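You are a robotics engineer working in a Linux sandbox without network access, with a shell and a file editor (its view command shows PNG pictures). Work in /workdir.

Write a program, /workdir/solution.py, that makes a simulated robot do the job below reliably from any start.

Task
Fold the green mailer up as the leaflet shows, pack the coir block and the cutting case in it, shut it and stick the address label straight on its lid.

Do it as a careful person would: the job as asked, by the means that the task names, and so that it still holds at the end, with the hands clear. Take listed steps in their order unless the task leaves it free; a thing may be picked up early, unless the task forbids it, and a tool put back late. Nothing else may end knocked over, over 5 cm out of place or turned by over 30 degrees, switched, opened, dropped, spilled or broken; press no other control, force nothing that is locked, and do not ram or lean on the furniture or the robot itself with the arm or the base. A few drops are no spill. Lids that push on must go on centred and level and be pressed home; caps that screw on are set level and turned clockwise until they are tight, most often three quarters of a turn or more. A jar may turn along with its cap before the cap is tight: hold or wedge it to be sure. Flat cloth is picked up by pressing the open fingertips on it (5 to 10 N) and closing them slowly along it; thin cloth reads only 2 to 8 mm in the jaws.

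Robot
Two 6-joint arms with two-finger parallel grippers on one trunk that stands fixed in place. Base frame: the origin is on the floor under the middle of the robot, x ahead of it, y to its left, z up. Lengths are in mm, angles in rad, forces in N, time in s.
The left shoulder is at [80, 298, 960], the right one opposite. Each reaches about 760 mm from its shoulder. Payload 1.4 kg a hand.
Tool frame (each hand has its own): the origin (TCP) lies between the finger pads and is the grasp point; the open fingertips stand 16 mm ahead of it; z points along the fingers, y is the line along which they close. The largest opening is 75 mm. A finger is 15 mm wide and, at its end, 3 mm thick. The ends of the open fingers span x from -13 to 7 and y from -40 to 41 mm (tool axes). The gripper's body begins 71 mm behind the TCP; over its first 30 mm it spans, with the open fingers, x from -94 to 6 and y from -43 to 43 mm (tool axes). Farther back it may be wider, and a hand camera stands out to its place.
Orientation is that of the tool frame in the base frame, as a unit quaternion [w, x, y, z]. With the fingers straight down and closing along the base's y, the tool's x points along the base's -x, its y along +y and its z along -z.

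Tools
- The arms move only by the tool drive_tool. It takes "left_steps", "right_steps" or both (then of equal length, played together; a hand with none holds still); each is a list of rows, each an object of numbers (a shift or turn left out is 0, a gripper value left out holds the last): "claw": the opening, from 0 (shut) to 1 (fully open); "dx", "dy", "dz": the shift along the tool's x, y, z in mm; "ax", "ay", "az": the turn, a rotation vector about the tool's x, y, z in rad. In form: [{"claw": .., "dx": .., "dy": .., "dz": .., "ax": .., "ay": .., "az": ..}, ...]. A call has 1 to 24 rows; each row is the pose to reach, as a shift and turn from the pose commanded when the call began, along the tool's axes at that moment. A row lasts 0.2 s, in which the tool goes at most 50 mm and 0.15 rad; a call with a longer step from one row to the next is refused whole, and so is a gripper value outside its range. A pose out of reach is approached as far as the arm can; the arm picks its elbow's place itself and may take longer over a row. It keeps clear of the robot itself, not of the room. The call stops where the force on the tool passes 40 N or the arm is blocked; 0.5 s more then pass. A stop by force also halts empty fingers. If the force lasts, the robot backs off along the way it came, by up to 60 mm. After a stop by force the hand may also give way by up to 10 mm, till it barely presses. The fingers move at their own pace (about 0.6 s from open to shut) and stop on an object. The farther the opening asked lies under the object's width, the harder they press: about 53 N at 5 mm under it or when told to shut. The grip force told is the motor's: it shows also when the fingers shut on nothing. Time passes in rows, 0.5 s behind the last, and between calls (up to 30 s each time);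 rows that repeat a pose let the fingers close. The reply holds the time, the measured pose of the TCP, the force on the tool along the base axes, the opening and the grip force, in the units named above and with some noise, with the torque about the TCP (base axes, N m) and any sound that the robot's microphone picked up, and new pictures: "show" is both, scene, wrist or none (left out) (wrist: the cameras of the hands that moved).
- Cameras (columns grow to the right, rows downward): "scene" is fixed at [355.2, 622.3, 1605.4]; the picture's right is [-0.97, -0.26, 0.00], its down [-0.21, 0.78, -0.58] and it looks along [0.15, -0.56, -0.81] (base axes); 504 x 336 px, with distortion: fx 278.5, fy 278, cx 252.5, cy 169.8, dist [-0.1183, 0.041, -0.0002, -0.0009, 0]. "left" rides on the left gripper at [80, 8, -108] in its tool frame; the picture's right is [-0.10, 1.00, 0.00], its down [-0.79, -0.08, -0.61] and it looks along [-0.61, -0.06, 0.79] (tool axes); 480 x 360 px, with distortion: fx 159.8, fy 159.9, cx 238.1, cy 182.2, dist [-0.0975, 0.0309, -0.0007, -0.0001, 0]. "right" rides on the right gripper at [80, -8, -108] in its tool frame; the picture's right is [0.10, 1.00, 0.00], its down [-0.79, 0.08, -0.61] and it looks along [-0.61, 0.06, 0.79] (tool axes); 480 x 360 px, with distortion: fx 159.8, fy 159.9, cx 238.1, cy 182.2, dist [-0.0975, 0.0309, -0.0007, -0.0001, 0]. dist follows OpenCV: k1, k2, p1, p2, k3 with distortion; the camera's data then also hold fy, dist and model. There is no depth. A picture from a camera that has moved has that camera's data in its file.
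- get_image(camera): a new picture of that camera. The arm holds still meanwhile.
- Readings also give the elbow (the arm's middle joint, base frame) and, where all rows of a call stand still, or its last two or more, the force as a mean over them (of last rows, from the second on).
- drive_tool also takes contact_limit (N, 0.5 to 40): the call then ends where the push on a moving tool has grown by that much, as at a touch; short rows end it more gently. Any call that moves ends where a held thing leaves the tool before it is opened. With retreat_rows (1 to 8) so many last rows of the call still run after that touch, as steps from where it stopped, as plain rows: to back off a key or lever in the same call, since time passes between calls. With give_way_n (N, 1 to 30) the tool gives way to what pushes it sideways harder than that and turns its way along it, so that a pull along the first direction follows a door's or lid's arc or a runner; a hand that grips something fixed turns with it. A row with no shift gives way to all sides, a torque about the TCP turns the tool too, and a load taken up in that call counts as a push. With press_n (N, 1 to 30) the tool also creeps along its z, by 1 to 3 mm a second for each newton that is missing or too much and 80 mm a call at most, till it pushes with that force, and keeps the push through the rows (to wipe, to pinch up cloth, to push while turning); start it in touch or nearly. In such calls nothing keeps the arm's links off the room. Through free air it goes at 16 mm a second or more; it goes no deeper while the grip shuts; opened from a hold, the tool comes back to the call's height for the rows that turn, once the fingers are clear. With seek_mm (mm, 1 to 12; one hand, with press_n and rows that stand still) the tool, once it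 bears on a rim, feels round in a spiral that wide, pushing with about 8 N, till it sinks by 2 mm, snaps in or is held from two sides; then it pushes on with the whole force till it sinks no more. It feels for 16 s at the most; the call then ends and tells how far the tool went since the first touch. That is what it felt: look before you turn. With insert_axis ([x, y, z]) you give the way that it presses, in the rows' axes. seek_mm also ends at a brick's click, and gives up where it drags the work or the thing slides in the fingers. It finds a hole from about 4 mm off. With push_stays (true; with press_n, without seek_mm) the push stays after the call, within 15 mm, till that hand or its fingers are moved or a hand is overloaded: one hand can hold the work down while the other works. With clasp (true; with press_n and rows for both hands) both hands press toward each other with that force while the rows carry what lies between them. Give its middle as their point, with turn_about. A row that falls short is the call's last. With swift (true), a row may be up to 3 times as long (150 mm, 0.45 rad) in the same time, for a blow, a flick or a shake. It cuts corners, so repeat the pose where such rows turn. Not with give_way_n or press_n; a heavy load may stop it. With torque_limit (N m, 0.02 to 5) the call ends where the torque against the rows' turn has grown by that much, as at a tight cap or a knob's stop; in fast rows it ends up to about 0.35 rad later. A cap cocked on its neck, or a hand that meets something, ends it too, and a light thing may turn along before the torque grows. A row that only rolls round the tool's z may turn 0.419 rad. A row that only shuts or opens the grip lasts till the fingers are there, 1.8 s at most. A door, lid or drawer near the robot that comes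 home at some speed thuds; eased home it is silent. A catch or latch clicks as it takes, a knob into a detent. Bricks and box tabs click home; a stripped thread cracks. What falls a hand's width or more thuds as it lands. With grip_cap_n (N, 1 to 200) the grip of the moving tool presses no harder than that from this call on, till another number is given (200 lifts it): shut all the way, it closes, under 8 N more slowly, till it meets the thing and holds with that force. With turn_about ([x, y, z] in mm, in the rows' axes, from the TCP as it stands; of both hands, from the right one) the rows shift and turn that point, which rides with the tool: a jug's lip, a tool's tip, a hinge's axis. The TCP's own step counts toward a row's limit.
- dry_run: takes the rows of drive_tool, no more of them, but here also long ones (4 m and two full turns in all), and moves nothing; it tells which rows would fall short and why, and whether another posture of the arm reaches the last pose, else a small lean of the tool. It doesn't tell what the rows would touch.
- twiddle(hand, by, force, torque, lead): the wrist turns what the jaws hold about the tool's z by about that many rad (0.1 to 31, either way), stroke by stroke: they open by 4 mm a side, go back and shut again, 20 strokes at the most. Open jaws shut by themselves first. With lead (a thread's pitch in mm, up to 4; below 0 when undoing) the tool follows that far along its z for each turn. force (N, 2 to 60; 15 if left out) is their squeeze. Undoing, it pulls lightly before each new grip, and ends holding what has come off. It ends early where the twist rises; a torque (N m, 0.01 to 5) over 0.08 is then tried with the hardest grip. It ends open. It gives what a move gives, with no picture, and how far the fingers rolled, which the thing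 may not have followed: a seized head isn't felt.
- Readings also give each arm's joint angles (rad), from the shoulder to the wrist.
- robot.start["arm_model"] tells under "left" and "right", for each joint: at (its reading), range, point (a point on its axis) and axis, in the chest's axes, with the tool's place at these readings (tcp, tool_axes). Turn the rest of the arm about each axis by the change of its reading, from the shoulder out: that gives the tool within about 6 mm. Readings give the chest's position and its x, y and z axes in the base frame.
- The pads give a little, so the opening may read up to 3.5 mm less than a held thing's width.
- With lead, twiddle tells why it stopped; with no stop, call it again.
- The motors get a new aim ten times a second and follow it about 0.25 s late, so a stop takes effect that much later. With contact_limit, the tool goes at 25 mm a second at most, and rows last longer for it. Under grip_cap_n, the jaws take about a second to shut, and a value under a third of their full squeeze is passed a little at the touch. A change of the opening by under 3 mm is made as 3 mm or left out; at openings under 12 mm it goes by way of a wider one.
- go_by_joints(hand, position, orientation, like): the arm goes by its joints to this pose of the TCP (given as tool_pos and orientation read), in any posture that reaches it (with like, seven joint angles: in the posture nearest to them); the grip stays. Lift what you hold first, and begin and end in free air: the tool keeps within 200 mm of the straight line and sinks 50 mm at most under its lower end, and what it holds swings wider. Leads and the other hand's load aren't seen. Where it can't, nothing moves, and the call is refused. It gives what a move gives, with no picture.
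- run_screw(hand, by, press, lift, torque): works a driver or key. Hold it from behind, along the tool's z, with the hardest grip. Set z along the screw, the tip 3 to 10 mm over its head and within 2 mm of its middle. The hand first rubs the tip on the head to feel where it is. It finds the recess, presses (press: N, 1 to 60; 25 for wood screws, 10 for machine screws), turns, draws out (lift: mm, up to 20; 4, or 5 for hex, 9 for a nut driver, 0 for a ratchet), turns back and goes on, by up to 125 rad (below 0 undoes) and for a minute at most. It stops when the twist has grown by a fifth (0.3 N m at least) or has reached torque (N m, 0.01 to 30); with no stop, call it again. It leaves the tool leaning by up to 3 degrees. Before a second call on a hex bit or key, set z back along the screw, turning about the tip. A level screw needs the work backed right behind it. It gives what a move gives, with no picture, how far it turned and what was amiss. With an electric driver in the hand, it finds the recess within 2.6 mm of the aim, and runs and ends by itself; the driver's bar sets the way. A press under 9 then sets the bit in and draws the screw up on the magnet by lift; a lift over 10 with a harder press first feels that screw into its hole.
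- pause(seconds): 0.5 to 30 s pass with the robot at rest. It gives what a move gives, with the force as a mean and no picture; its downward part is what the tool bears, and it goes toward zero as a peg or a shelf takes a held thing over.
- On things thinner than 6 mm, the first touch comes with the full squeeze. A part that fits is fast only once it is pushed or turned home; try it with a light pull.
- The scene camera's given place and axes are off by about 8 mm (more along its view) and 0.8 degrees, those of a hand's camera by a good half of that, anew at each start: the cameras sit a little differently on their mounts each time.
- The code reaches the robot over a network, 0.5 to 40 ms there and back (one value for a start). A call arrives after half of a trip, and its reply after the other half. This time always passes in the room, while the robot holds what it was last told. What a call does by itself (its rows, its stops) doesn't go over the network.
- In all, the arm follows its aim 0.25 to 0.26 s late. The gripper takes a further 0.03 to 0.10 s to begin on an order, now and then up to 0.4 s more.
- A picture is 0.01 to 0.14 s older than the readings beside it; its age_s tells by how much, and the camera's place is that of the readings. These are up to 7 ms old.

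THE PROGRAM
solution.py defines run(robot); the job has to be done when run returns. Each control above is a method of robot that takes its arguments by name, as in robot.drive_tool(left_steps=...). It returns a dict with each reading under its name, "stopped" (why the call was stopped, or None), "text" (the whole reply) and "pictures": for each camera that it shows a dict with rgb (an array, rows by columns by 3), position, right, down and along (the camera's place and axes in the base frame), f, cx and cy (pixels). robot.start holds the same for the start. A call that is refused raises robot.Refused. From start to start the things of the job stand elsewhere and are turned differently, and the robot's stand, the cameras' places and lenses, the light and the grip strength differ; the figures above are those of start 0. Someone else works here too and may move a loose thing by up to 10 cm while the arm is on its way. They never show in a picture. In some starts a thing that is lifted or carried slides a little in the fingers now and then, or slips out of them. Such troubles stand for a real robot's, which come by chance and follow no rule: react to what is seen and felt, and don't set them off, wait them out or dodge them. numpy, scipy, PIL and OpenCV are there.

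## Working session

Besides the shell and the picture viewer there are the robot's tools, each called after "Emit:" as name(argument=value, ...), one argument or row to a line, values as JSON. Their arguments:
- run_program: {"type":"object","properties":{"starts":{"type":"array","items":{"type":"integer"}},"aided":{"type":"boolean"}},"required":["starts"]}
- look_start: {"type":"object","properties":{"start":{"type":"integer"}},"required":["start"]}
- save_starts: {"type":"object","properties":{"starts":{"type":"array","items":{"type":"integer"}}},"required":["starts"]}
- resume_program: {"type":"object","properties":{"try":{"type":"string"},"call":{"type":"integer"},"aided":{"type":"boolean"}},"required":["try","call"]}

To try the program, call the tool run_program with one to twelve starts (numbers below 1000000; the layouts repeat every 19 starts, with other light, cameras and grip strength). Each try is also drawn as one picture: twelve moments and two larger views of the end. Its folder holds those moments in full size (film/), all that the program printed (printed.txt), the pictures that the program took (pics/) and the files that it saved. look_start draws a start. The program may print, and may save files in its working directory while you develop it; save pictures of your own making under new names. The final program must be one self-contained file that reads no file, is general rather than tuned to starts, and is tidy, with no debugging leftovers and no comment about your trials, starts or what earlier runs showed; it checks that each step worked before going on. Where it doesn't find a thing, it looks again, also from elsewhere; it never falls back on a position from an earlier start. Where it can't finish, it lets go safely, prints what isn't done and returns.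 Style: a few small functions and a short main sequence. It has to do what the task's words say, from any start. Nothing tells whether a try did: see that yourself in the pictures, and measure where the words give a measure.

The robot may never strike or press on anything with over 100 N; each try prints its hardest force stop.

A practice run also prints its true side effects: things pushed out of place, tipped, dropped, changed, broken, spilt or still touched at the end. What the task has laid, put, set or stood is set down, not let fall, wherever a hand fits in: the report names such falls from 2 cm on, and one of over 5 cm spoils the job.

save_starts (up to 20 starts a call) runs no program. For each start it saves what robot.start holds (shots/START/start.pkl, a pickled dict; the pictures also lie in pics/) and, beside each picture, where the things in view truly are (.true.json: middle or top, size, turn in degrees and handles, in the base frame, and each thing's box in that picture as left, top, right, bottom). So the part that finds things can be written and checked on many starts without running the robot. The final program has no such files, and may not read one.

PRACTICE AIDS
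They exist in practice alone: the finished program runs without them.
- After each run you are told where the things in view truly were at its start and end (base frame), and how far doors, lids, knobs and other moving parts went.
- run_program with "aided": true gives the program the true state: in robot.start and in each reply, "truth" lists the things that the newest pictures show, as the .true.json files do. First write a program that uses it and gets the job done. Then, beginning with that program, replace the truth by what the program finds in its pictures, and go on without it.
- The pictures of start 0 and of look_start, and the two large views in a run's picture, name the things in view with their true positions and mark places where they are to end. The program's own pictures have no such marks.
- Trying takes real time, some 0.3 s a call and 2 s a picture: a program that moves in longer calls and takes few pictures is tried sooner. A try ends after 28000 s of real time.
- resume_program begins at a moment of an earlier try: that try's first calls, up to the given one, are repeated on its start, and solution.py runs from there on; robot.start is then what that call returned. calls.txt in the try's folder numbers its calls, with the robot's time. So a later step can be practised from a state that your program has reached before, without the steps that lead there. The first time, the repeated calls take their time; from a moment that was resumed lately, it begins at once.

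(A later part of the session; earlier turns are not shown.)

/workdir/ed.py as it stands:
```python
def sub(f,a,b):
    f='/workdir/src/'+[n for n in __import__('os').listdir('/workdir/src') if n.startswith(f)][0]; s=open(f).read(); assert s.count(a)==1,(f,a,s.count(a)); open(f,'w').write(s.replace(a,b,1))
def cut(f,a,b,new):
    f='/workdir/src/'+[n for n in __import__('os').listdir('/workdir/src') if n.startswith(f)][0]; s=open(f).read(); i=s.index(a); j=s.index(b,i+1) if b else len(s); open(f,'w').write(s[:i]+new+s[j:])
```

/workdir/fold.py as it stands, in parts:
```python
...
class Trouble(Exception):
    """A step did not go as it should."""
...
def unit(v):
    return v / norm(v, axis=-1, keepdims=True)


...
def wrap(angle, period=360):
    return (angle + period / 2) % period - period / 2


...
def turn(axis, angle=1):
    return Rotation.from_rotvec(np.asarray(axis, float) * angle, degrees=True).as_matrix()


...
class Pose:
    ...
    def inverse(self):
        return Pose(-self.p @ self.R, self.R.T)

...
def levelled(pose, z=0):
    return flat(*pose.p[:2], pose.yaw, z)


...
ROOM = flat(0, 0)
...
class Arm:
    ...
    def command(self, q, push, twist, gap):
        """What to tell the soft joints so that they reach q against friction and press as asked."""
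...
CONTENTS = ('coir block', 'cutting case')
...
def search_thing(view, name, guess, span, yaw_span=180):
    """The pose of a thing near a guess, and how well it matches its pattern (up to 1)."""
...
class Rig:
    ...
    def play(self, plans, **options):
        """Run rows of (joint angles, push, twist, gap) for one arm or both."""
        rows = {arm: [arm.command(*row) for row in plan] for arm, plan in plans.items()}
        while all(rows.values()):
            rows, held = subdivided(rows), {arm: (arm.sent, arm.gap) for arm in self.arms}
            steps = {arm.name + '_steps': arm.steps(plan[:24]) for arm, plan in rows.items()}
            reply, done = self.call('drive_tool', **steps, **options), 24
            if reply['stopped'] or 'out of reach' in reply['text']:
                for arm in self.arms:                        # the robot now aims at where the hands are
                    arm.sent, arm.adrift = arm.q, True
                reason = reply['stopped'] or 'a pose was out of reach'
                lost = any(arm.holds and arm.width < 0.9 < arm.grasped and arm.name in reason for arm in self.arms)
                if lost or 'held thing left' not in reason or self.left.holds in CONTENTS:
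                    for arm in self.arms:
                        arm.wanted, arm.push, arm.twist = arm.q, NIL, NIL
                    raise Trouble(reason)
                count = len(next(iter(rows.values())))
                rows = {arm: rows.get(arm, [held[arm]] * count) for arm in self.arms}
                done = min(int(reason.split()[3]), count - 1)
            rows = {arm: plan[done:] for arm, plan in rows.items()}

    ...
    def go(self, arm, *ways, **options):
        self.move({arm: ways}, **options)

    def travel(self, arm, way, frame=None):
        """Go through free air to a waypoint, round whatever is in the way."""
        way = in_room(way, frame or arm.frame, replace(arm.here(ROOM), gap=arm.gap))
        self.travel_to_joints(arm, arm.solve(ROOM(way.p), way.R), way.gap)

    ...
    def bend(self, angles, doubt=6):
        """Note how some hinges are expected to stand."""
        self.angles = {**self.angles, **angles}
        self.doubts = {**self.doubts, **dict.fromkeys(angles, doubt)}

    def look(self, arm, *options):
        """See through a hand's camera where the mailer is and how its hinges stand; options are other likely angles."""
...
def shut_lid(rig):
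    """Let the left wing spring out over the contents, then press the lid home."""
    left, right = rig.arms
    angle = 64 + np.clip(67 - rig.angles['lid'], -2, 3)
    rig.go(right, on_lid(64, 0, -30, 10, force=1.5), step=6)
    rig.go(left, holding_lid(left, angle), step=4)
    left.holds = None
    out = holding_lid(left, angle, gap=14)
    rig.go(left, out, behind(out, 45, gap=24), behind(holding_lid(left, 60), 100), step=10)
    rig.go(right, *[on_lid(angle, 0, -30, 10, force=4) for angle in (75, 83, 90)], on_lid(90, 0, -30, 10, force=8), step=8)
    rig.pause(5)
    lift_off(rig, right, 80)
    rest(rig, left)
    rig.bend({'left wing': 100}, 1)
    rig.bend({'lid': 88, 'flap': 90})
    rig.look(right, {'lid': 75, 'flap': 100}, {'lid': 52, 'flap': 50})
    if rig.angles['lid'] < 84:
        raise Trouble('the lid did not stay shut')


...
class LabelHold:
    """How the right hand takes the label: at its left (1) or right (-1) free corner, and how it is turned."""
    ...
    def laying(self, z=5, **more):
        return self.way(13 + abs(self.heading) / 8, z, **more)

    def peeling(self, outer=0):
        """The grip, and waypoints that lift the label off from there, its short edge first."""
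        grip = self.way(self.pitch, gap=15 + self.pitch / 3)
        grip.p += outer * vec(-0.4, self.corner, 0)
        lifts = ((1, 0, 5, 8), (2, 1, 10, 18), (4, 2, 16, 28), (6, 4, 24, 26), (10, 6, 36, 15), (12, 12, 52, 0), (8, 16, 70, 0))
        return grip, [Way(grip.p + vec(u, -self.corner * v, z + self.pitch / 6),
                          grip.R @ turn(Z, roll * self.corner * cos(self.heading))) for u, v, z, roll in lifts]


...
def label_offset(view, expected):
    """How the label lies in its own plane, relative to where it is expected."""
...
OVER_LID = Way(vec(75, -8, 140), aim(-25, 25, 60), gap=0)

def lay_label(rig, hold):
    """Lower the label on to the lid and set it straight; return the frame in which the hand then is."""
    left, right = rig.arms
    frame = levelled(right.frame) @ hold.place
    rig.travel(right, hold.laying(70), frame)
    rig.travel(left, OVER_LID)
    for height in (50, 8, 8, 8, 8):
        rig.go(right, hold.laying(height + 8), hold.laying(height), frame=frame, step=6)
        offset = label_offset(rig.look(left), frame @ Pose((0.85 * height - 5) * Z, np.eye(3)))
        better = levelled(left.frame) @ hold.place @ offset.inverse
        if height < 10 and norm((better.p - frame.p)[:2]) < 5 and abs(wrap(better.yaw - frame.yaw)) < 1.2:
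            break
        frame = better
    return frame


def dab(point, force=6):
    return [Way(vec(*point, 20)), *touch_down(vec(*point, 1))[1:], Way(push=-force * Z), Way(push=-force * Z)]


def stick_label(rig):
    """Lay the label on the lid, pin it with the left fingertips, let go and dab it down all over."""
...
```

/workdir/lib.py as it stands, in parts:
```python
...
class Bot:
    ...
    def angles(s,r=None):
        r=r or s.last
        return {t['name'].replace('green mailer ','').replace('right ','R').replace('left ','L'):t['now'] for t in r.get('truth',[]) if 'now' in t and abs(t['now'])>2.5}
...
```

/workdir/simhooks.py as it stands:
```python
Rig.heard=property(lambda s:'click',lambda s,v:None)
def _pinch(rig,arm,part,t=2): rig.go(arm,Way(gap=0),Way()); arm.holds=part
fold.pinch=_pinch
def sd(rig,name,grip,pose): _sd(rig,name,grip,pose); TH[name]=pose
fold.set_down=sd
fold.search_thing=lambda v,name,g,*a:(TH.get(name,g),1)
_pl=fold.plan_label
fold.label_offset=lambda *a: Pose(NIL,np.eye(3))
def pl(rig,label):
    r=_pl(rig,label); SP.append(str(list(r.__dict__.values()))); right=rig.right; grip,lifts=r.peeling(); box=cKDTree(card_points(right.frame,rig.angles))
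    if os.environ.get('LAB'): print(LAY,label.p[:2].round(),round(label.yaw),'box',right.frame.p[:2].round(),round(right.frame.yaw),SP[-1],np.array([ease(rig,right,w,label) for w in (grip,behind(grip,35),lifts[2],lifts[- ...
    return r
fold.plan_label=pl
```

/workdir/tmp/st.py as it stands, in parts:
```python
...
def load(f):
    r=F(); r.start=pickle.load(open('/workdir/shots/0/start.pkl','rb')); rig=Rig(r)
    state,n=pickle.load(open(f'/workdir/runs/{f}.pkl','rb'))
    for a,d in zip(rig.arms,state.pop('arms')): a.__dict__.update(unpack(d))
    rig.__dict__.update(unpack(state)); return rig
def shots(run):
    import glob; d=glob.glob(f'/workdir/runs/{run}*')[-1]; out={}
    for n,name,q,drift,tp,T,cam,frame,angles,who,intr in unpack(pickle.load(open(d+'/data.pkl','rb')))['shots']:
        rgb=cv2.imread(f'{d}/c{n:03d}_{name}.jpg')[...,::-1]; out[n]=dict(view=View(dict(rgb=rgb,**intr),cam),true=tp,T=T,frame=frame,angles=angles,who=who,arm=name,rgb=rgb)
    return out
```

```bash
cd /workdir && cat tmp/st.py; grep -l 'lay_label' runs/*/log.txt; grep -H -A1 -E 'LabelHold|label on green' runs/08[3-7]*/log.txt | grep -E 'LabelHold|THING|label seen' | cut -c1-170
```

```text
import sys,pickle,os; sys.path.insert(0,'/workdir')
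from fold import *
import fold
np.set_printoptions(precision=1,suppress=True,linewidth=200)
def unpack(x):
    if type(x) is tuple and len(x) == 3 and isinstance(x[0], str) and x[0] == 'Pose': return Pose(x[1], x[2])
    if isinstance(x, dict): return {k: unpack(v) for k, v in x.items()}
    if type(x) in (list, tuple): return type(x)(unpack(v) for v in x)
    return x
class F: pass
def load(f):
    r=F(); r.start=pickle.load(open('/workdir/shots/0/start.pkl','rb')); rig=Rig(r)
    state,n=pickle.load(open(f'/workdir/runs/{f}.pkl','rb'))
    for a,d in zip(rig.arms,state.pop('arms')): a.__dict__.update(unpack(d))
    rig.__dict__.update(unpack(state)); return rig
def shots(run):
    import glob; d=glob.glob(f'/workdir/runs/{run}*')[-1]; out={}
    for n,name,q,drift,tp,T,cam,frame,angles,who,intr in unpack(pickle.load(open(d+'/data.pkl','rb')))['shots']:
        rgb=cv2.imread(f'{d}/c{n:03d}_{name}.jpg')[...,::-1]; out[n]=dict(view=View(dict(rgb=rgb,**intr),cam),true=tp,T=T,frame=frame,angles=angles,who=who,arm=name,rgb=rgb)
    return out
runs/087_start1/log.txt
runs/088_start2/log.txt
runs/086_start1/log.txt:   LabelHold(corner=-1, heading=-15, roll=90, pitch=22, flip=0)
runs/086_start1/log.txt:378 THING label on green [-1. -4.] -3 0.69
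runs/086_start1/log.txt-   label seen [475.   1. 825.] 3.5 true [472.0, 3.0, 816.0] -86.0 25 box lid:91 front:89 flap:88 Rwing:96 back:91 Lwing:103 Linner:94 @[469  -6] 6
runs/086_start1/log.txt:380 THING label on green [ 0. -5.] -4 0.64
runs/086_start1/log.txt-   label seen [471.  -6. 824.] 6.4 true [466.0, -4.0, 813.0] -84.0 23 box lid:91 front:89 flap:88 Rwing:96 back:91 Lwing:103 Linner:94 @[469  -6] 
runs/086_start1/log.txt:382 THING label on green [ 0. -6.] -2 0.65
runs/086_start1/log.txt-   label seen [470.  -5. 824.] 9.9 true [465.0, -3.0, 815.0] -81.0 24 box lid:91 front:89 flap:88 Rwing:96 back:91 Lwing:103 Linner:94 @[469  -6] 
runs/086_start1/log.txt:384 THING label on green [ 2. -4.] -3 0.67
runs/086_start1/log.txt-   label seen [471.  -3. 824.] 7.1 true [466.0, -1.0, 819.0] -84.0 23 box lid:91 front:89 flap:88 Rwing:96 back:91 Lwing:103 Linner:94 @[469  -6] 
runs/086_start1/log.txt:402 THING label on green [1. 4.] -2 0.9
runs/086_start1/log.txt-   label seen [470.  -1. 796.] 4.7 true [468.0, -3.0, 795.0] -87.0 3 box lid:92 back:91 Lwing:103 Linner:94 Rwing:96 flap:88 front:89 @[469  -6] 6
runs/087_start1/log.txt:   LabelHold(corner=-1, heading=-15, roll=90, pitch=38, flip=0)
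runs/087_start1/log.txt:378 THING label on green [ 3. -2.] -10 0.69
runs/087_start1/log.txt-   label seen [479.   2. 834.] -3.9 true [476.0, 1.0, 835.0] -95.0 24 box lid:91 front:89 flap:88 Rwing:96 back:91 Linner:94 @[476   1] 5.1
runs/087_start1/log.txt:380 THING label on green [ 7. -4.] -14 0.87
runs/087_start1/log.txt-   label seen [482.   1. 798.] 1.4 true [480.0, -1.0, 802.0] -89.0 6 box lid:91 flap:88 front:89 Rwing:96 back:91 Linner:94 @[476   1] 5.1
runs/087_start1/log.txt:382 THING label on green [ 6. -3.] -14 0.87
runs/087_start1/log.txt-   label seen [476.   2. 798.] 5.9 true [474.0, 0.0, 802.0] -85.0 6 box lid:91 flap:88 front:89 Rwing:96 back:91 Linner:94 @[476   1] 5.1
```

```bash
cd /workdir && cat > tmp/lab6.py <<'E'
from st import *
import st,time,glob
_u=st.unpack
def unp(x):
    if type(x) is tuple and len(x)==2 and isinstance(x[0],str) and x[0]=='Hold': return LabelHold(**x[1])
    if type(x) is tuple and len(x) == 3 and isinstance(x[0], str) and x[0] == 'Pose': return Pose(x[1], x[2])
    if isinstance(x, dict): return {k: unp(v) for k, v in x.items()}
    if type(x) in (list, tuple): return type(x)(unp(v) for v in x)
    return x
st.unpack=unp
for run,calls,hold in (('086_start1',(378,380,382,384),LabelHold(-1,-15,90,22,0)),('087_start1',(378,380,382),LabelHold(-1,-15,90,38,0)),('088_start2',(330,332),LabelHold(-1,90,-90,45,0))):
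    rig=load(run+'/stick_label'); S=shots(run); D=unp(pickle.load(open(f'/workdir/runs/{run}/data.pkl','rb')))
    for c in calls:
        m=[m for m in D['moves'] if m[0]<c and m[1]=='right'][-1]
        hand=rig.right.pose(m[2]); lay=hold.laying(0)
        frame=hand@Pose(lay.p,lay.R).inverse   # label frame if flat at the fingertips' height
        t=S[c]['T']['address label']
        print(run,c,'hand z',hand.p[2].round(),'true',t['centre'],t['yaw'],t.get('tilt'),'flat frame',frame.p.round(),round(frame.yaw,1))
        res=[]
        for a,b in product((0,8,16,24,32,40),(-16,-8,0,8,16)):
            R=turn(Z,hold.heading)@turn(Y,a)@turn(X,b)@turn(Z,-hold.heading)
            exp=frame@Pose(lay.p-R@lay.p,R)
            v=S[c]['view']; old=v.pose
            v.pose=ROOM@exp.inverse@old; t0=time.time()
            pose,score=search_thing(v,'label on green',ROOM,24,35); v.pose=old
            o=ROOM.inverse@pose; res.append((round(score,2),a,b,o.p[:2].round(),round(o.yaw,1),(exp@o).p.round()))
        for r in sorted(res,key=lambda r:-r[0])[:5]: print('   ',*r)
print(time.time()-t0)
E
cd tmp && python3 lab6.py
```

```text
086_start1 378 hand z 829.0 true [472.0, 3.0, 816.0] -86.0 25 flat frame [477.   4. 829.] 6.0
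    0.8 8 -16 [1. 8.] -3.6 [475.  11. 812.]
    0.8 24 -8 [ 3. -1.] -5.8 [475.   4. 816.]
    0.79 16 -16 [5. 7.] -7.2 [476.  10. 810.]
    0.79 16 -8 [1. 1.] -4.4 [475.   5. 819.]
    0.78 24 -16 [9. 7.] -7.4 [477.  11. 807.]
086_start1 380 hand z 829.0 true [466.0, -4.0, 813.0] -84.0 23 flat frame [471.  -1. 829.] 10.1
    0.73 8 -16 [1. 5.] -5.1 [469.   2. 813.]
    0.73 24 -16 [8. 2.] -9.8 [471.   1. 808.]
    0.73 24 -8 [ 3. -2.] -6.7 [470.  -3. 816.]
    0.72 16 -16 [5. 4.] -8.3 [471.   2. 810.]
    0.72 32 -16 [13.  0.] -11.7 [472.   0. 804.]
086_start1 382 hand z 829.0 true [465.0, -3.0, 815.0] -81.0 24 flat frame [469.   0. 829.] 11.4
    0.7 8 -16 [2. 5.] -5.0 [468.   4. 813.]
    0.7 24 -16 [9. 3.] -8.8 [470.   3. 807.]
    0.7 24 -8 [ 4. -2.] -4.8 [470.  -1. 816.]
    0.69 0 -16 [-1.  6.] -3.4 [468.   4. 814.]
    0.69 16 -16 [5. 4.] -7.2 [469.   3. 810.]
086_start1 384 hand z 829.0 true [466.0, -1.0, 819.0] -84.0 23 flat frame [469.   0. 829.] 9.2
    0.7 8 -8 [2. 1.] -4.6 [470.   1. 820.]
    0.7 16 -16 [7. 7.] -7.4 [470.   7. 809.]
    0.7 16 -8 [3. 0.] -5.1 [470.   1. 818.]
    0.69 0 -8 [0. 1.] -3.2 [469.   1. 822.]
    0.69 8 -16 [5. 9.] -5.8 [470.   8. 811.]
087_start1 378 hand z 846.0 true [476.0, 1.0, 835.0] -95.0 24 flat frame [477.   4. 846.] 6.0
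    0.79 16 -8 [ 7. -1.] -12.7 [481.   3. 834.]
    0.79 24 -8 [8. 1.] -11.7 [480.   6. 831.]
    0.75 16 -16 [11. 13.] -13.1 [481.  17. 824.]
    0.75 32 0 [10. -5.] -7.4 [483.   1. 833.]
    0.74 32 -8 [16. -1.] -14.7 [485.   5. 825.]
087_start1 380 hand z 804.0 true [480.0, -1.0, 802.0] -89.0 6 flat frame [474.   3. 804.] 15.7
    0.91 8 0 [ 8. -5.] -14.1 [483.   1. 801.]
    0.9 0 0 [ 7. -5.] -13.3 [481.   0. 804.]
    0.88 16 8 [ 7. -6.] -10.8 [483.  -1. 804.]
    0.86 8 8 [ 6. -7.] -12.7 [482.  -2. 807.]
    0.85 16 0 [10. -6.] -15.1 [485.   0. 797.]
087_start1 382 hand z 804.0 true [474.0, 0.0, 802.0] -85.0 6 flat frame [469.   3. 804.] 20.1
    0.91 0 0 [ 6. -4.] -13.7 [477.   1. 804.]
    0.9 8 0 [ 7. -4.] -14.1 [477.   1. 801.]
    0.86 16 8 [ 6. -6.] -12.2 [477.  -1. 804.]
    0.85 16 0 [ 9. -5.] -14.6 [479.   1. 797.]
    0.84 0 -8 [7. 1.] -13.5 [476.   5. 797.]
088_start2 330 hand z 846.0 true [467.0, -5.0, 824.0] -83.0 35 flat frame [474.   2. 846.] 6.7
    0.77 32 8 [-1.  6.] 0.4 [473.  -2. 818.]
    0.76 32 0 [-4.  5.] -0.1 [470.  -1. 821.]
    0.75 32 16 [0. 8.] -0.4 [473.  -2. 814.]
    0.75 40 0 [-2. 26.] 0.8 [471.  11. 802.]
    0.73 32 -8 [-5.  3.] -0.4 [469.  -1. 824.]
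088_start2 332 hand z 804.0 true [470.0, 23.0, 802.0] -83.0 2 flat frame [477.  24. 804.] 6.1
    0.95 8 0 [-3.  3.] 0.4 [473.  27. 798.]
    0.94 8 -8 [-4.  2.] 0.0 [473.  26. 801.]
    0.93 8 8 [-2.  3.] 0.0 [474.  27. 795.]
    0.92 8 -16 [-4.  2.] 0.4 [472.  26. 804.]
    0.89 16 -8 [-3. 11.] 0.0 [473.  33. 792.]
0.23792171478271484
```

```bash
cd /workdir && cat > tmp/e1.py <<'E'
from ed import *
sub('8q','''    def peeling(self, outer=0):''','''    def hanging(self, z):
        """The label's pose while it hangs from the fingers, which are at a height."""
        way = self.laying(0)
        R = turn(unit(np.cross(way.p, Z)), 10) @ turn(np.cross(Z, way.R[:, 2]) / norm(way.R[:2, 2]), 13 + abs(self.heading) / 8)
        return Pose(way.p + z * Z - R @ way.p, R)

    def peeling(self, outer=0):''')
cut('8q','def lay_label','def dab','''def lay_label(rig, hold):
    """Set the label straight over the lid and lower it; return the frame in which the hand then is."""
    left, right = rig.arms
    frame = levelled(right.frame) @ hold.place
    rig.travel(right, hold.laying(80), frame)
    rig.travel(left, OVER_LID)
    for _ in range(2):
        rig.go(right, hold.laying(72), hold.laying(64), frame=frame, step=6)
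        offset = label_offset(rig.look(left), frame @ hold.hanging(64))
        frame = levelled(left.frame) @ hold.place @ offset.inverse
    rig.go(right, hold.laying(64), hold.laying(8), frame=frame, step=6)
    offset = label_offset(rig.look(left), frame @ Pose(2 * Z, np.eye(3)))
    better = levelled(left.frame) @ hold.place @ offset.inverse
    if norm((better.p - frame.p)[:2]) < 8 and abs(wrap(better.yaw - frame.yaw)) < 2.5:
        return frame
    rig.go(right, hold.laying(8), frame=better, step=6)
    rig.look(left)
    return better


''')
sub('8p','''    if rig.angles['lid'] < 84:
        raise Trouble('the lid did not stay shut')
''','''    if rig.angles['lid'] < 76 or rig.angles['flap'] < 72:
        raise Trouble('the lid did not stay shut')
    rig.bend({'lid': 91, 'flap': 88}, 1)
''')
sub('4','''        rows = {arm: [arm.command(*row) for row in plan] for arm, plan in plans.items()}
''','''        rows, balks = {arm: [arm.command(*row) for row in plan] for arm, plan in plans.items()}, 0
''')
sub('4','''                if lost or 'held thing left' not in reason or self.left.holds in CONTENTS:
''','''                balks += 'blocked' in reason
                harmless = 'held thing left' in reason or 'blocked' in reason and balks < 2
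                if lost or not harmless or self.left.holds in CONTENTS:
''')
E
PYTHONPATH=. python3 tmp/e1.py && ./b '' && timeout 500 ./sim.py 2 take_label 2>&1 | tail -5
```

```text
travel:672<find_thing:908 rslack 2:2j3
peel:1643<take_label:1667 rfix 2:1tip-
peel:1644<take_label:1667 rfix 2:-0tip-
peel:1645<take_label:1667 rfix 2:1tip-
```

Emit:
run_program(
  starts=[3,4,5,6,7,8],
  aided=true,
)

```text
start 3: the program ran to its end; ended at 680 s after 322 calls; force stops 0; side effects: swap box lid is still touched; swap box left dust is still touched; picture: runs/089_start3/film.png
truly, at the start (base frame, mm): green mailer middle [493.0, 11.0, 736.0], turned -86.0 degrees; coir block middle [382.0, 246.0, 743.0], turned 113.0 degrees; green mailer inside top [497.0, 12.0, 738.0], turned -86.0 degrees; cutting case middle [548.0, 414.0, 743.0], turned -24.0 degrees; address label middle [489.0, -334.0, 810.0], turned -73.0 degrees; green mailer right front ear middle [422.0, -109.0, 736.0], turned to -0.0 degrees (shut 90.0, open 0.0); green mailer front wall middle [412.0, 5.0, 736.0], turned to 0.0 degrees (shut 90.0, open 0.0); green mailer right outer wall middle [502.0, -114.0, 736.0], turned to -0.0 degrees (shut 90.0, open 0.0); green mailer left front ear middle [405.0, 120.0, 736.0], turned to -0.0 degrees (shut 90.0, open 0.0); green mailer right wall top middle [504.0, -147.0, 736.0], turned to -0.0 degrees (shut 90.0, open 0.0); green mailer right inner wall middle [507.0, -179.0, 736.0], turned to -0.0 degrees (shut 90.0, open 0.0); green mailer left inner wall middle [479.0, 201.0, 736.0], turned to -0.0 degrees (shut 90.0, open 0.0); green mailer left wall top middle [481.0, 169.0, 736.0], turned to -0.0 degrees (shut 90.0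, open 0.0); green mailer left outer wall middle [483.0, 136.0, 736.0], turned to -0.0 degrees (shut 90.0, open 0.0); green mailer right back ear middle [580.0, -97.0, 736.0], turned to 0.0 degrees (shut 90.0, open 0.0); label feeder middle [535.0, -320.0, 772.0], turned -73.0 degrees
truly, at the end (base frame, mm): green mailer middle [478.0, -48.0, 737.0], turned -99.0 degrees; address label middle [489.0, -334.0, 810.0], turned -73.0 degrees; green mailer left lid wing middle [490.0, 14.0, 811.0], turned to 172.0 degrees (shut 90.0, open 0.0); green mailer left wall top middle [492.0, 44.0, 796.0], turned to 87.0 degrees (shut 90.0, open 0.0); green mailer left outer wall middle [493.0, 47.0, 766.0], turned to 89.5 degrees (shut 90.0, open 0.0); green mailer lid middle [482.0, -48.0, 814.0], turned to 67.4 degrees (shut 90.0, open 0.0); green mailer back wall middle [529.0, -56.0, 766.0], turned to 91.3 degrees (shut 90.0, open 0.0); green mailer front wall middle [427.0, -40.0, 766.0], turned to 89.5 degrees (shut 90.0, open 0.0); green mailer tuck flap middle [412.0, -38.0, 842.0], turned to -1.3 degrees (shut 90.0, open 0.0); green mailer right inner wall middle [465.0, -136.0, 767.0], turned to 90.6 degrees (shut 90.0, open 0.0); label feeder middle [535.0, -320.0, 772.0], turned -73.0 degrees; leaflet middle [865.0, 19.0, 868.0], turned -91.0 degrees
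truly, parts that move: green mailer right front ear turns from 90 (shut) to 0 (open) degrees: -0 at the start, -32.2 to 152 on the way, 89.4 at the end; green mailer front wall turns from 90 (shut) to 0 (open) degrees: 0 at the start, 0 to 149.8 on the way, 89.5 at the end; green mailer right outer wall turns from 90 (shut) to 0 (open) degrees: -0 at the start, -0 to 90.4 on the way, 89.5 at the end; green mailer left front ear turns from 90 (shut) to 0 (open) degrees: -0 at the start, -32.2 to 152.7 on the way, 89.4 at the end; green mailer right wall top turns from 90 (shut) to 0 (open) degrees: -0 at the start, -0 to 98.8 on the way, 88.7 at the end; green mailer right inner wall turns from 90 (shut) to 0 (open) degrees: -0 at the start, -0 to 110.7 on the way, 90.6 at the end; green mailer left inner wall turns from 90 (shut) to 0 (open) degrees: -0 at the start, -1.6 to 109.6 on the way, 92.3 at the end; green mailer left wall top turns from 90 (shut) to 0 (open) degrees: -0 at the start, -3.1 to 99.2 on the way, 87 at the end
tuck_flap: the mailer was not seen
FAILED tuck_flap Trouble('the mailer was not seen')

start 4: the program ran to its end; ended at 742 s after 354 calls; force stops 0; side effects: none; picture: runs/089_start4/film.png
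truly, at the start (base frame, mm): green mailer middle [491.0, 171.0, 736.0], turned -161.0 degrees; coir block middle [415.0, 470.0, 743.0], turned 130.0 degrees; green mailer inside top [492.0, 167.0, 738.0], turned -161.0 degrees; cutting case middle [574.0, 413.0, 743.0], turned 163.0 degrees; address label middle [378.0, -250.0, 810.0], turned -98.0 degrees; green mailer right inner wall middle [311.0, 108.0, 736.0], turned to -0.0 degrees (shut 90.0, open 0.0); green mailer right wall top middle [341.0, 119.0, 736.0], turned to -0.0 degrees (shut 90.0, open 0.0); green mailer right back ear middle [409.0, 58.0, 736.0], turned to 0.0 degrees (shut 90.0, open 0.0); green mailer right front ear middle [356.0, 208.0, 736.0], turned to -0.0 degrees (shut 90.0, open 0.0); green mailer right outer wall middle [372.0, 129.0, 736.0], turned to -0.0 degrees (shut 90.0, open 0.0); green mailer front wall middle [464.0, 247.0, 736.0], turned to 0.0 degrees (shut 90.0, open 0.0); green mailer right lid wing middle [444.0, -16.0, 736.0], turned to 0.0 degrees (shut 90.0, open 0.0); green mailer left front ear middle [573.0, 284.0, 736.0], turned to -0.0 degrees (shut 90.0, open 0.0); green mailer back wall middle [518.0, 94.0, 736.0], turned to -0.0 degrees (shut 90.0, open 0.0); green mailer lid middle [544.0, 19.0, 736.0], turned to -0.0 degrees (shut 90.0, open 0.0); label feeder middle [426.0, -257.0, 772.0], turned -98.0 degrees
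truly, at the end (base frame, mm): green mailer middle [475.0, -7.0, 736.0], turned -82.0 degrees; coir block middle [474.0, -26.0, 746.0], turned 95.0 degrees; address label middle [378.0, -250.0, 810.0], turned -98.0 degrees; green mailer lid middle [482.0, -6.0, 819.0], turned to 60.7 degrees (shut 90.0, open 0.0); green mailer tuck flap middle [433.0, -12.0, 818.0], turned to 105.3 degrees (shut 90.0, open 0.0); green mailer right lid wing middle [482.0, -89.0, 801.0], turned to 93.8 degrees (shut 90.0, open 0.0); green mailer left lid wing middle [461.0, 72.0, 801.0], turned to 103.4 degrees (shut 90.0, open 0.0); green mailer front wall middle [424.0, -13.0, 766.0], turned to 89.6 degrees (shut 90.0, open 0.0); green mailer right wall top middle [487.0, -99.0, 796.0], turned to 87.8 degrees (shut 90.0, open 0.0); green mailer left wall top middle [463.0, 85.0, 795.0], turned to 92.4 degrees (shut 90.0, open 0.0); green mailer back wall middle [526.0, 0.0, 766.0], turned to 90.8 degrees (shut 90.0, open 0.0); green mailer right inner wall middle [487.0, -95.0, 767.0], turned to 91.4 degrees (shut 90.0, open 0.0); green mailer right front ear middle [458.0, -102.0, 765.0], turned to 89.4 degrees (shut 90.0, open 0.0); green mailer right outer wall middle [488.0, -102.0, 766.0], turned to 89.5 degrees (shut 90.0, open 0.0); green mailer left outer wall middle [462.0, 89.0, 766.0], turned to 89.5 degrees (shut 90.0, open 0.0); label feeder middle [426.0, -257.0, 772.0], turned -98.0 degrees
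truly, parts that move: green mailer right inner wall turns from 90 (shut) to 0 (open) degrees: -0 at the start, -0 to 109.9 on the way, 91.4 at the end; green mailer right wall top turns from 90 (shut) to 0 (open) degrees: -0 at the start, -0 to 98.8 on the way, 87.8 at the end; green mailer right back ear turns from 90 (shut) to 0 (open) degrees: 0 at the start, -1.2 to 158.8 on the way, 89.4 at the end; green mailer right front ear turns from 90 (shut) to 0 (open) degrees: -0 at the start, -30.6 to 150.9 on the way, 89.4 at the end; green mailer right outer wall turns from 90 (shut) to 0 (open) degrees: -0 at the start, -0.5 to 90.4 on the way, 89.5 at the end; green mailer front wall turns from 90 (shut) to 0 (open) degrees: 0 at the start, 0 to 149.4 on the way, 89.6 at the end; green mailer right lid wing turns from 90 (shut) to 0 (open) degrees: 0 at the start, 0 to 159.6 on the way, 93.8 at the end; green mailer left front ear turns from 90 (shut) to 0 (open) degrees: -0 at the start, -30.6 to 154.8 on the way, 89.4 at the end
shut_lid: the lid did not stay shut
FAILED shut_lid Trouble('the lid did not stay shut')

start 5: the program ran to its end; ended at 804 s after 368 calls; force stops 0; side effects: none; picture: runs/089_start5/film.png
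truly, at the start (base frame, mm): green mailer middle [384.0, 103.0, 736.0], turned -84.0 degrees; coir block middle [635.0, 342.0, 743.0], turned -144.0 degrees; green mailer inside top [388.0, 103.0, 738.0], turned -84.0 degrees; cutting case middle [537.0, 347.0, 743.0], turned 96.0 degrees; address label middle [350.0, -298.0, 810.0], turned -76.0 degrees; green mailer right front ear middle [317.0, -20.0, 736.0], turned to -0.0 degrees (shut 90.0, open 0.0); green mailer right wall top middle [401.0, -54.0, 736.0], turned to -0.0 degrees (shut 90.0, open 0.0); green mailer right outer wall middle [398.0, -22.0, 736.0], turned to -0.0 degrees (shut 90.0, open 0.0); green mailer right inner wall middle [405.0, -86.0, 736.0], turned to -0.0 degrees (shut 90.0, open 0.0); green mailer front wall middle [304.0, 94.0, 736.0], turned to 0.0 degrees (shut 90.0, open 0.0); green mailer right back ear middle [476.0, -3.0, 736.0], turned to 0.0 degrees (shut 90.0, open 0.0); label feeder middle [397.0, -287.0, 772.0], turned -76.0 degrees; green mailer back wall middle [465.0, 112.0, 736.0], turned to -0.0 degrees (shut 90.0, open 0.0); green mailer left front ear middle [293.0, 209.0, 736.0], turned to -0.0 degrees (shut 90.0, open 0.0); green mailer left inner wall middle [364.0, 292.0, 736.0], turned to -0.0 degrees (shut 90.0, open 0.0); green mailer right lid wing middle [555.0, 15.0, 736.0], turned to 0.0 degrees (shut 90.0, open 0.0)
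truly, at the end (base frame, mm): green mailer inside top [485.0, 3.0, 738.0], turned -85.0 degrees; address label middle [480.0, 1.0, 795.0], turned -84.0 degrees; label feeder middle [397.0, -287.0, 772.0], turned -76.0 degrees; green mailer left wall top middle [474.0, 95.0, 796.0], turned to 85.7 degrees (shut 90.0, open 0.0); green mailer left front ear middle [445.0, 93.0, 765.0], turned to 89.4 degrees (shut 90.0, open 0.0); green mailer left outer wall middle [474.0, 98.0, 766.0], turned to 89.5 degrees (shut 90.0, open 0.0); green mailer right wall top middle [489.0, -90.0, 796.0], turned to 88.2 degrees (shut 90.0, open 0.0); green mailer left inner wall middle [474.0, 91.0, 767.0], turned to 93.5 degrees (shut 90.0, open 0.0); green mailer right front ear middle [459.0, -92.0, 765.0], turned to 89.4 degrees (shut 90.0, open 0.0); green mailer right outer wall middle [489.0, -93.0, 766.0], turned to 89.5 degrees (shut 90.0, open 0.0); green mailer right inner wall middle [488.0, -86.0, 767.0], turned to 91.1 degrees (shut 90.0, open 0.0); green mailer right lid wing middle [489.0, -81.0, 772.0], turned to 91.1 degrees (shut 90.0, open 0.0)
truly, parts that move: green mailer right front ear turns from 90 (shut) to 0 (open) degrees: -0 at the start, -32.2 to 153.3 on the way, 89.4 at the end; green mailer right wall top turns from 90 (shut) to 0 (open) degrees: -0 at the start, -0 to 98.9 on the way, 88.2 at the end; green mailer right outer wall turns from 90 (shut) to 0 (open) degrees: -0 at the start, -0.1 to 90.4 on the way, 89.5 at the end; green mailer right inner wall turns from 90 (shut) to 0 (open) degrees: -0 at the start, -0 to 109.7 on the way, 91.1 at the end; green mailer front wall turns from 90 (shut) to 0 (open) degrees: 0 at the start, 0 to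 149.7 on the way, 89.3 at the end; green mailer right back ear turns from 90 (shut) to 0 (open) degrees: 0 at the start, -1.2 to 156.4 on the way, 89.5 at the end; green mailer back wall turns from 90 (shut) to 0 (open) degrees: -0 at the start, -0 to 138.8 on the way, 91.2 at the end; green mailer left front ear turns from 90 (shut) to 0 (open) degrees: -0 at the start, -32.2 to 155.1 on the way, 89.4 at the end

start 6: the program ran to its end; ended at 655 s after 314 calls; force stops 0; side effects: swap box lid is still touched; swap box left dust is still touched; picture: runs/089_start6/film.png
truly, at the start (base frame, mm): green mailer middle [459.0, 78.0, 736.0], turned -75.0 degrees; coir block middle [420.0, 384.0, 743.0], turned 107.0 degrees; green mailer inside top [463.0, 79.0, 738.0], turned -75.0 degrees; cutting case middle [588.0, 373.0, 743.0], turned -63.0 degrees; address label middle [423.0, -266.0, 810.0], turned -103.0 degrees; green mailer right front ear middle [412.0, -54.0, 736.0], turned to -0.0 degrees (shut 90.0, open 0.0); green mailer front wall middle [381.0, 57.0, 736.0], turned to 0.0 degrees (shut 90.0, open 0.0); green mailer right outer wall middle [492.0, -43.0, 736.0], turned to -0.0 degrees (shut 90.0, open 0.0); green mailer right wall top middle [501.0, -75.0, 736.0], turned to -0.0 degrees (shut 90.0, open 0.0); green mailer right inner wall middle [509.0, -106.0, 736.0], turned to -0.0 degrees (shut 90.0, open 0.0); green mailer left front ear middle [352.0, 168.0, 736.0], turned to -0.0 degrees (shut 90.0, open 0.0); label feeder middle [470.0, -277.0, 772.0], turned -103.0 degrees; green mailer right back ear middle [566.0, -12.0, 736.0], turned to 0.0 degrees (shut 90.0, open 0.0); green mailer left outer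 wall middle [426.0, 199.0, 736.0], turned to -0.0 degrees (shut 90.0, open 0.0); green mailer back wall middle [537.0, 99.0, 736.0], turned to -0.0 degrees (shut 90.0, open 0.0); green mailer left wall top middle [417.0, 231.0, 736.0], turned to -0.0 degrees (shut 90.0, open 0.0)
truly, at the end (base frame, mm): green mailer middle [475.0, -42.0, 736.0], turned -93.0 degrees; address label middle [423.0, -266.0, 810.0], turned -103.0 degrees; green mailer left lid wing middle [481.0, 21.0, 812.0], turned to 172.0 degrees (shut 90.0, open 0.0); green mailer left wall top middle [480.0, 51.0, 796.0], turned to 86.9 degrees (shut 90.0, open 0.0); green mailer lid middle [479.0, -42.0, 814.0], turned to 66.6 degrees (shut 90.0, open 0.0); green mailer left outer wall middle [481.0, 54.0, 766.0], turned to 89.5 degrees (shut 90.0, open 0.0); green mailer back wall middle [526.0, -45.0, 766.0], turned to 91.2 degrees (shut 90.0, open 0.0); green mailer tuck flap middle [407.0, -38.0, 838.0], turned to 10.6 degrees (shut 90.0, open 0.0); green mailer front wall middle [423.0, -39.0, 766.0], turned to 89.5 degrees (shut 90.0, open 0.0); green mailer right lid wing middle [466.0, -125.0, 795.0], turned to 92.6 degrees (shut 90.0, open 0.0); green mailer right inner wall middle [470.0, -130.0, 767.0], turned to 91.1 degrees (shut 90.0, open 0.0); label feeder middle [470.0, -277.0, 772.0], turned -103.0 degrees; leaflet middle [877.0, -5.0, 868.0], turned -96.0 degrees
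truly, parts that move: green mailer right front ear turns from 90 (shut) to 0 (open) degrees: -0 at the start, -32.1 to 151.3 on the way, 89.4 at the end; green mailer front wall turns from 90 (shut) to 0 (open) degrees: 0 at the start, 0 to 149.7 on the way, 89.5 at the end; green mailer right outer wall turns from 90 (shut) to 0 (open) degrees: -0 at the start, -0.5 to 90.4 on the way, 89.5 at the end; green mailer right wall top turns from 90 (shut) to 0 (open) degrees: -0 at the start, -0 to 99.1 on the way, 88.2 at the end; green mailer right inner wall turns from 90 (shut) to 0 (open) degrees: -0 at the start, -0 to 110.9 on the way, 91.1 at the end; green mailer left front ear turns from 90 (shut) to 0 (open) degrees: -0 at the start, -32.1 to 154.7 on the way, 89.4 at the end; green mailer right back ear turns from 90 (shut) to 0 (open) degrees: 0 at the start, -1.3 to 158.3 on the way, 89.4 at the end; green mailer left outer wall turns from 90 (shut) to 0 (open) degrees: -0 at the start, -4.9 to 90.4 on the way, 89.5 at the end
tuck_flap: the mailer was not seen
FAILED tuck_flap Trouble('the mailer was not seen')

start 7: the program ran to its end; ended at 416 s after 187 calls; force stops 1, the hardest at 40 N; side effects: swap box flap is still touched; swap box right side is still touched; swap box right roll is still touched; picture: runs/089_start7/film.png
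truly, at the start (base frame, mm): green mailer middle [480.0, 72.0, 736.0], turned -80.0 degrees; coir block middle [536.0, 462.0, 743.0], turned 24.0 degrees; green mailer inside top [484.0, 72.0, 738.0], turned -80.0 degrees; cutting case middle [569.0, 329.0, 743.0], turned 177.0 degrees; address label middle [472.0, -315.0, 810.0], turned -74.0 degrees; green mailer right front ear middle [421.0, -55.0, 736.0], turned to -0.0 degrees (shut 90.0, open 0.0); green mailer front wall middle [401.0, 58.0, 736.0], turned to -0.0 degrees (shut 90.0, open 0.0); green mailer right outer wall middle [502.0, -52.0, 736.0], turned to -0.0 degrees (shut 90.0, open 0.0); green mailer right wall top middle [507.0, -84.0, 736.0], turned to -0.0 degrees (shut 90.0, open 0.0); green mailer right inner wall middle [513.0, -116.0, 736.0], turned to -0.0 degrees (shut 90.0, open 0.0); green mailer left front ear middle [382.0, 171.0, 736.0], turned to -0.0 degrees (shut 90.0, open 0.0); green mailer right back ear middle [578.0, -28.0, 736.0], turned to 0.0 degrees (shut 90.0, open 0.0); green mailer left outer wall middle [459.0, 195.0, 736.0], turned to -0.0 degrees (shut 90.0, open 0.0); green mailer back wall middle [560.0, 85.0, 736.0], turned to -0.0 degrees (shut 90.0, open 0.0); label feeder middle [519.0, -302.0, 772.0], turned -74.0 degrees; green mailer left wall top middle [453.0, 228.0, 736.0], turned to -0.0 degrees (shut 90.0, open 0.0)
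truly, at the end (base frame, mm): green mailer middle [449.0, 121.0, 737.0], turned -65.0 degrees; green mailer inside top [453.0, 123.0, 738.0], turned -65.0 degrees; cutting case middle [425.0, 505.0, 743.0], turned -90.0 degrees; address label middle [472.0, -315.0, 810.0], turned -74.0 degrees; green mailer right inner wall middle [487.0, 40.0, 768.0], turned to 90.0 degrees (shut 90.0, open 0.0); green mailer right outer wall middle [490.0, 34.0, 767.0], turned to 89.5 degrees (shut 90.0, open 0.0); green mailer right back ear middle [515.0, 50.0, 766.0], turned to 89.4 degrees (shut 90.0, open 0.0); green mailer right front ear middle [461.0, 24.0, 766.0], turned to 89.4 degrees (shut 90.0, open 0.0); green mailer right wall top middle [488.0, 37.0, 796.0], turned to 89.3 degrees (shut 90.0, open 0.0); green mailer tuck flap middle [493.0, 142.0, 922.0], turned to -0.3 degrees (shut 90.0, open 0.0); green mailer left lid wing middle [450.0, 239.0, 846.0], turned to 1.1 degrees (shut 90.0, open 0.0); green mailer back wall middle [496.0, 143.0, 767.0], turned to 88.6 degrees (shut 90.0, open 0.0); green mailer right lid wing middle [539.0, 47.0, 847.0], turned to 1.3 degrees (shut 90.0, open 0.0); green mailer lid middle [495.0, 143.0, 846.0], turned to 3.0 degrees (shut 90.0, open 0.0); green mailer front wall middle [401.0, 99.0, 766.0], turned to 87.9 degrees (shut 90.0, open 0.0); green mailer left back ear middle [448.0, 247.0, 765.0], turned to -1.2 degrees (shut 90.0, open 0.0)
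truly, parts that move: green mailer right front ear turns from 90 (shut) to 0 (open) degrees: -0 at the start, -28.8 to 152.3 on the way, 89.4 at the end; green mailer front wall turns from 90 (shut) to 0 (open) degrees: -0 at the start, -0 to 148.9 on the way, 87.9 at the end; green mailer right outer wall turns from 90 (shut) to 0 (open) degrees: -0 at the start, -0.6 to 90.4 on the way, 89.5 at the end; green mailer right wall top turns from 90 (shut) to 0 (open) degrees: -0 at the start, -0 to 99 on the way, 89.3 at the end; green mailer right inner wall turns from 90 (shut) to 0 (open) degrees: -0 at the start, -0 to 111.5 on the way, 90 at the end; green mailer left front ear turns from 90 (shut) to 0 (open) degrees: -0 at the start, -28.8 to -0 on the way, -12.1 at the end; green mailer right back ear turns from 90 (shut) to 0 (open) degrees: 0 at the start, -1.2 to 158.6 on the way, 89.4 at the end; green mailer left outer wall turns from 90 (shut) to 0 (open) degrees: -0 at the start, -4.9 to 2.1 on the way, 0.4 at the end
fold_right: stopped in row 3 (right hand): the force on the tool passed its limit at 40 N (the readings are from after the stop); the commanded pose is now the measured one
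FAILED fold_right Trouble('stopped in row 3 (right hand): the force on the tool passed its limit at 40 N (the readings are from after the stop); the commanded pose is now the measured one')

start 8: the program ran to its end; ended at 766 s after 355 calls; force stops 0; side effects: none; picture: runs/089_start8/film.png
truly, at the start (base frame, mm): green mailer middle [422.0, 158.0, 736.0], turned -81.0 degrees; coir block middle [365.0, 491.0, 743.0], turned 52.0 degrees; green mailer inside top [426.0, 158.0, 738.0], turned -81.0 degrees; cutting case middle [599.0, 391.0, 743.0], turned 122.0 degrees; address label middle [529.0, -189.0, 810.0], turned -125.0 degrees; green mailer right front ear middle [361.0, 32.0, 736.0], turned to -0.0 degrees (shut 90.0, open 0.0); green mailer left front ear middle [325.0, 259.0, 736.0], turned to -0.0 degrees (shut 90.0, open 0.0); green mailer front wall middle [342.0, 145.0, 736.0], turned to 0.0 degrees (shut 90.0, open 0.0); green mailer left outer wall middle [402.0, 282.0, 736.0], turned to -0.0 degrees (shut 90.0, open 0.0); green mailer left wall top middle [397.0, 314.0, 736.0], turned to -0.0 degrees (shut 90.0, open 0.0); green mailer right outer wall middle [441.0, 34.0, 736.0], turned to -0.0 degrees (shut 90.0, open 0.0); green mailer left inner wall middle [392.0, 346.0, 736.0], turned to -0.0 degrees (shut 90.0, open 0.0); green mailer right wall top middle [447.0, 1.0, 736.0], turned to -0.0 degrees (shut 90.0, open 0.0); green mailer right inner wall middle [452.0, -30.0, 736.0], turned to -0.0 degrees (shut 90.0, open 0.0); green mailer left back ear middle [482.0, 284.0, 736.0], turned to 0.0 degrees (shut 90.0, open 0.0); green mailer right back ear middle [518.0, 57.0, 736.0], turned to 0.0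 degrees (shut 90.0, open 0.0)
truly, at the end (base frame, mm): green mailer inside top [483.0, -7.0, 738.0], turned -87.0 degrees; address label middle [478.0, -10.0, 795.0], turned -85.0 degrees; label feeder middle [569.0, -217.0, 772.0], turned -125.0 degrees; green mailer right wall top middle [484.0, -100.0, 796.0], turned to 89.2 degrees (shut 90.0, open 0.0); green mailer right front ear middle [454.0, -101.0, 765.0], turned to 89.4 degrees (shut 90.0, open 0.0); green mailer left wall top middle [474.0, 85.0, 796.0], turned to 86.8 degrees (shut 90.0, open 0.0); green mailer left front ear middle [444.0, 84.0, 765.0], turned to 89.4 degrees (shut 90.0, open 0.0); green mailer right outer wall middle [484.0, -103.0, 766.0], turned to 89.5 degrees (shut 90.0, open 0.0); green mailer left outer wall middle [473.0, 89.0, 766.0], turned to 89.5 degrees (shut 90.0, open 0.0); green mailer right inner wall middle [484.0, -96.0, 767.0], turned to 90.1 degrees (shut 90.0, open 0.0); green mailer right lid wing middle [484.0, -90.0, 772.0], turned to 93.7 degrees (shut 90.0, open 0.0); green mailer left inner wall middle [474.0, 81.0, 767.0], turned to 92.5 degrees (shut 90.0, open 0.0)
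truly, parts that move: green mailer right front ear turns from 90 (shut) to 0 (open) degrees: -0 at the start, -31.4 to 151.8 on the way, 89.4 at the end; green mailer left front ear turns from 90 (shut) to 0 (open) degrees: -0 at the start, -31.4 to 155.5 on the way, 89.4 at the end; green mailer front wall turns from 90 (shut) to 0 (open) degrees: 0 at the start, 0 to 149.5 on the way, 89.3 at the end; green mailer left outer wall turns from 90 (shut) to 0 (open) degrees: -0 at the start, -5.3 to 90.4 on the way, 89.5 at the end; green mailer left wall top turns from 90 (shut) to 0 (open) degrees: -0 at the start, -5.1 to 99.2 on the way, 86.8 at the end; green mailer right outer wall turns from 90 (shut) to 0 (open) degrees: -0 at the start, -0 to 90.4 on the way, 89.5 at the end; green mailer left inner wall turns from 90 (shut) to 0 (open) degrees: -0 at the start, -3.6 to 109.4 on the way, 92.5 at the end; green mailer right wall top turns from 90 (shut) to 0 (open) degrees: -0 at the start, -0 to 98.8 on the way, 89.2 at the end
```

```bash
cd /workdir; for s in 3 6; do echo "--- $s"; ./ll 089_start$s | sed -n '/===== tuck_flap/,$p' | cut -c1-200; done; echo --- 4;  ./ll 089_start4 | sed -n '/===== tuck_flap/,$p' | cut -c1-200; echo --- 7; ./ll 089_start7 | tail -9 | cut -c1-250
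```

```text
--- 3
===== tuck_flap call 309 1063s
310 tuck_flap l [50 52 108] d [-3 -2 -3] w 6.7 
 spot tuck_flap<run [497. -40.] -6 edge 285
311 carry l [96 -6 107] d [-1 7 -3] w 6.7 
312 tuck_flap l [17 52 93] d [16 17 -2] w 7.4 
 searched 0.55 75 -> 0.73 107
314 LOOK tuck_flap r 0.73/107 [517 -28 15] -4.3 tilt [-10.5 -0.5] err [1. 4.8] 0.4 back:89/91 front:89/? lid:53/44 flap:-4/-4 Lwing:172/172 Rwing:94/92
315 tuck_flap r [-46 0 166] d [-10 -74 -6] 
316 bend_flap l [17 52 93] d [16 23 -9] w 8.8 
316 bend_flap r [-62 0 128] d [-25 -69 -13] 
317 bend_flap l [20 52 96] d [-6 2 -3] w 6.7 
317 bend_flap r [-29 0 100] d [29 -42 10] 
318 bend_flap l [11 52 85] d [-22 -14 -3] w 6.9 
318 bend_flap r [-37 0 78] d [30 -14 28] 
319 bend_flap l [7 52 77] d [-34 -19 -3] w 6.9 
319 bend_flap r [-42 0 70] d [37 -7 37] 
320 tuck_flap l [7 52 77] d [-15 -10 -3] w 6.7 
320 tuck_flap r [-59 0 78] d [3 0 4] 
321 tuck_flap r [-3 0 107] d [2 -1 0] 
 searched 0.0 0 -> 0.35 33
FAILED Trouble('the mailer was not seen') attempt:1754 tuck_flap:1559 _look:1851 look:721
end 322 1117s
--- 6
===== tuck_flap call 301 1029s
302 tuck_flap l [50 52 108] d [-3 -3 -2] w 6.6 
 spot tuck_flap<run [497. -25.] -6 edge 336
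303 carry l [99 11 108] d [-3 2 -2] w 6.6 
304 tuck_flap l [17 52 93] d [5 9 -2] w 6.6 
 searched 0.62 81 -> 0.87 106
306 LOOK tuck_flap r 0.87/106 [525 -20 -16] 3.7 tilt [0.3 -5.7] err [16.1 1.4] 0.3 back:89/91 front:89/90 lid:38/42 Lwing:172/172 Rwing:94/93
307 tuck_flap r [-46 0 166] d [10 4 9] 
308 bend_flap l [17 52 93] d [4 6 -6] w 7.0 
308 bend_flap r [-62 0 128] d [31 5 19] 
309 bend_flap l [20 52 96] d [-4 0 -4] w 6.6 
309 bend_flap r [-29 0 100] d [29 1 38] 
310 bend_flap l [11 52 85] d [2 5 -3] w 6.6 
310 bend_flap r [-37 0 78] d [27 5 40] 
311 bend_flap l [7 52 77] d [-28 -18 -1] w 6.4 
311 bend_flap r [-42 0 70] d [33 6 35] 
312 tuck_flap l [7 52 77] d [-27 -15 -2] w 6.4 
312 tuck_flap r [-59 0 78] d [20 6 23] 
313 tuck_flap r [-3 0 107] d [0 -1 -1] 
 searched 0.0 0 -> 0.43 36
FAILED Trouble('the mailer was not seen') attempt:1754 tuck_flap:1559 _look:1851 look:721
end 314 1082s
--- 4
===== tuck_flap call 332 1124s
333 tuck_flap l [49 52 108] d [-3 -4 -4] w 6.8 
 spot tuck_flap<run [485. 5.] -2 edge 335
334 carry l [84 45 108] d [-4 1 -3] w 6.8 
335 tuck_flap l [17 52 93] d [-3 -2 -2] w 6.8 
337 LOOK tuck_flap r 0.75/68 [484 3 -3] 0.6 tilt [0.4 -0.6] err [3.3 4.3] 0.6 back:89/91 front:89/90 lid:45/43 flap:-5/-1 Lwing:172/172 Rwing:94/94
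338 tuck_flap r [-46 0 166] d [2 1 2] 
339 bend_flap l [17 52 93] d [-5 -2 -6] w 7.4 
339 bend_flap r [-62 0 128] d [-1 -1 0] 
340 bend_flap l [20 52 96] d [-12 -5 -4] w 7.0 
340 bend_flap r [-29 0 100] d [5 -9 0] 
341 bend_flap l [11 52 85] d [-15 -7 -2] w 6.8 
341 bend_flap r [-37 0 78] d [9 -9 3] 
342 bend_flap l [7 52 77] d [-15 -8 0] w 7.0 
342 bend_flap r [-42 0 70] d [6 -10 -1] 
343 tuck_flap l [7 52 77] d [-10 -5 -1] w 6.8 
343 tuck_flap r [-59 0 78] d [-1 -1 0] 
344 tuck_flap r [-3 0 107] d [0 -1 0] 
 searched 0.54 56 -> 0.8 101
 options 0.70/72 0.54/56
345 LOOK tuck_flap r 0.80/101 [482 -4 -1] 8.2 tilt [-0.1 -1.6] err [2.7 0.6] 0.1 back:89/91 front:89/90 lid:59/65 flap:107/105 Lwing:172/172 Rwing:94/94
===== shut_lid call 345 1170s
346 shut_lid r [-9 0 95] d [1 1 0] 
347 shut_lid l [7 52 77] d [-9 -5 1] w 6.7 
348 shut_lid l [-20 146 100] d [-1 2 -3] w 22.5 
349 shut_lid r [-18 0 65] d [0 1 13] 
351 lift_off r [-18 0 145] d [-1 2 0] 
 options 0.80/82 0.86/95 0.56/60
354 LOOK shut_lid r 0.86/95 [476 0 -2] 7.7 tilt [0.3 0.2] err [0.6 6.9] 0.2 back:89/91 front:89/90 lid:62/61 flap:101/105 Lwing:100/103 Rwing:94/94
FAILED Trouble('the lid did not stay shut') attempt:1754 shut_lid:1581
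end 354 1200s
--- 7
181 lock_side r [26 -92 30] d [-1 -1 -2] w 8.6 
182 lock_side r [26 -92 30] d [-1 -1 -2] w 8.6 
183 lock_side r [26 -92 11] d [-2 0 15] w 8.6 
184 lock_side r [26 -92 11] d [-3 0 13] w 8.6 
185 lock_side r [26 -92 11] d [-3 0 12] w 8.6 
186 lock_side r [26 -92 11] d [-4 0 11] w 8.6 
187 !! heard: click stops so far: 1, the hardest at 40 N stopped in row 3 (right hand): the force on the tool passed its limit at 40 N (the readings are from after the stop); the commanded pose is now the measured one left_tool_po
FAILED Trouble('stopped in row 3 (right hand): the force on the tool passed its limit at 40 N (the readings are from after the stop); the commanded pose is now the measured one') attempt:1754 fold_right:1378 lock_side:1347 go:667 
end 187 572s
```

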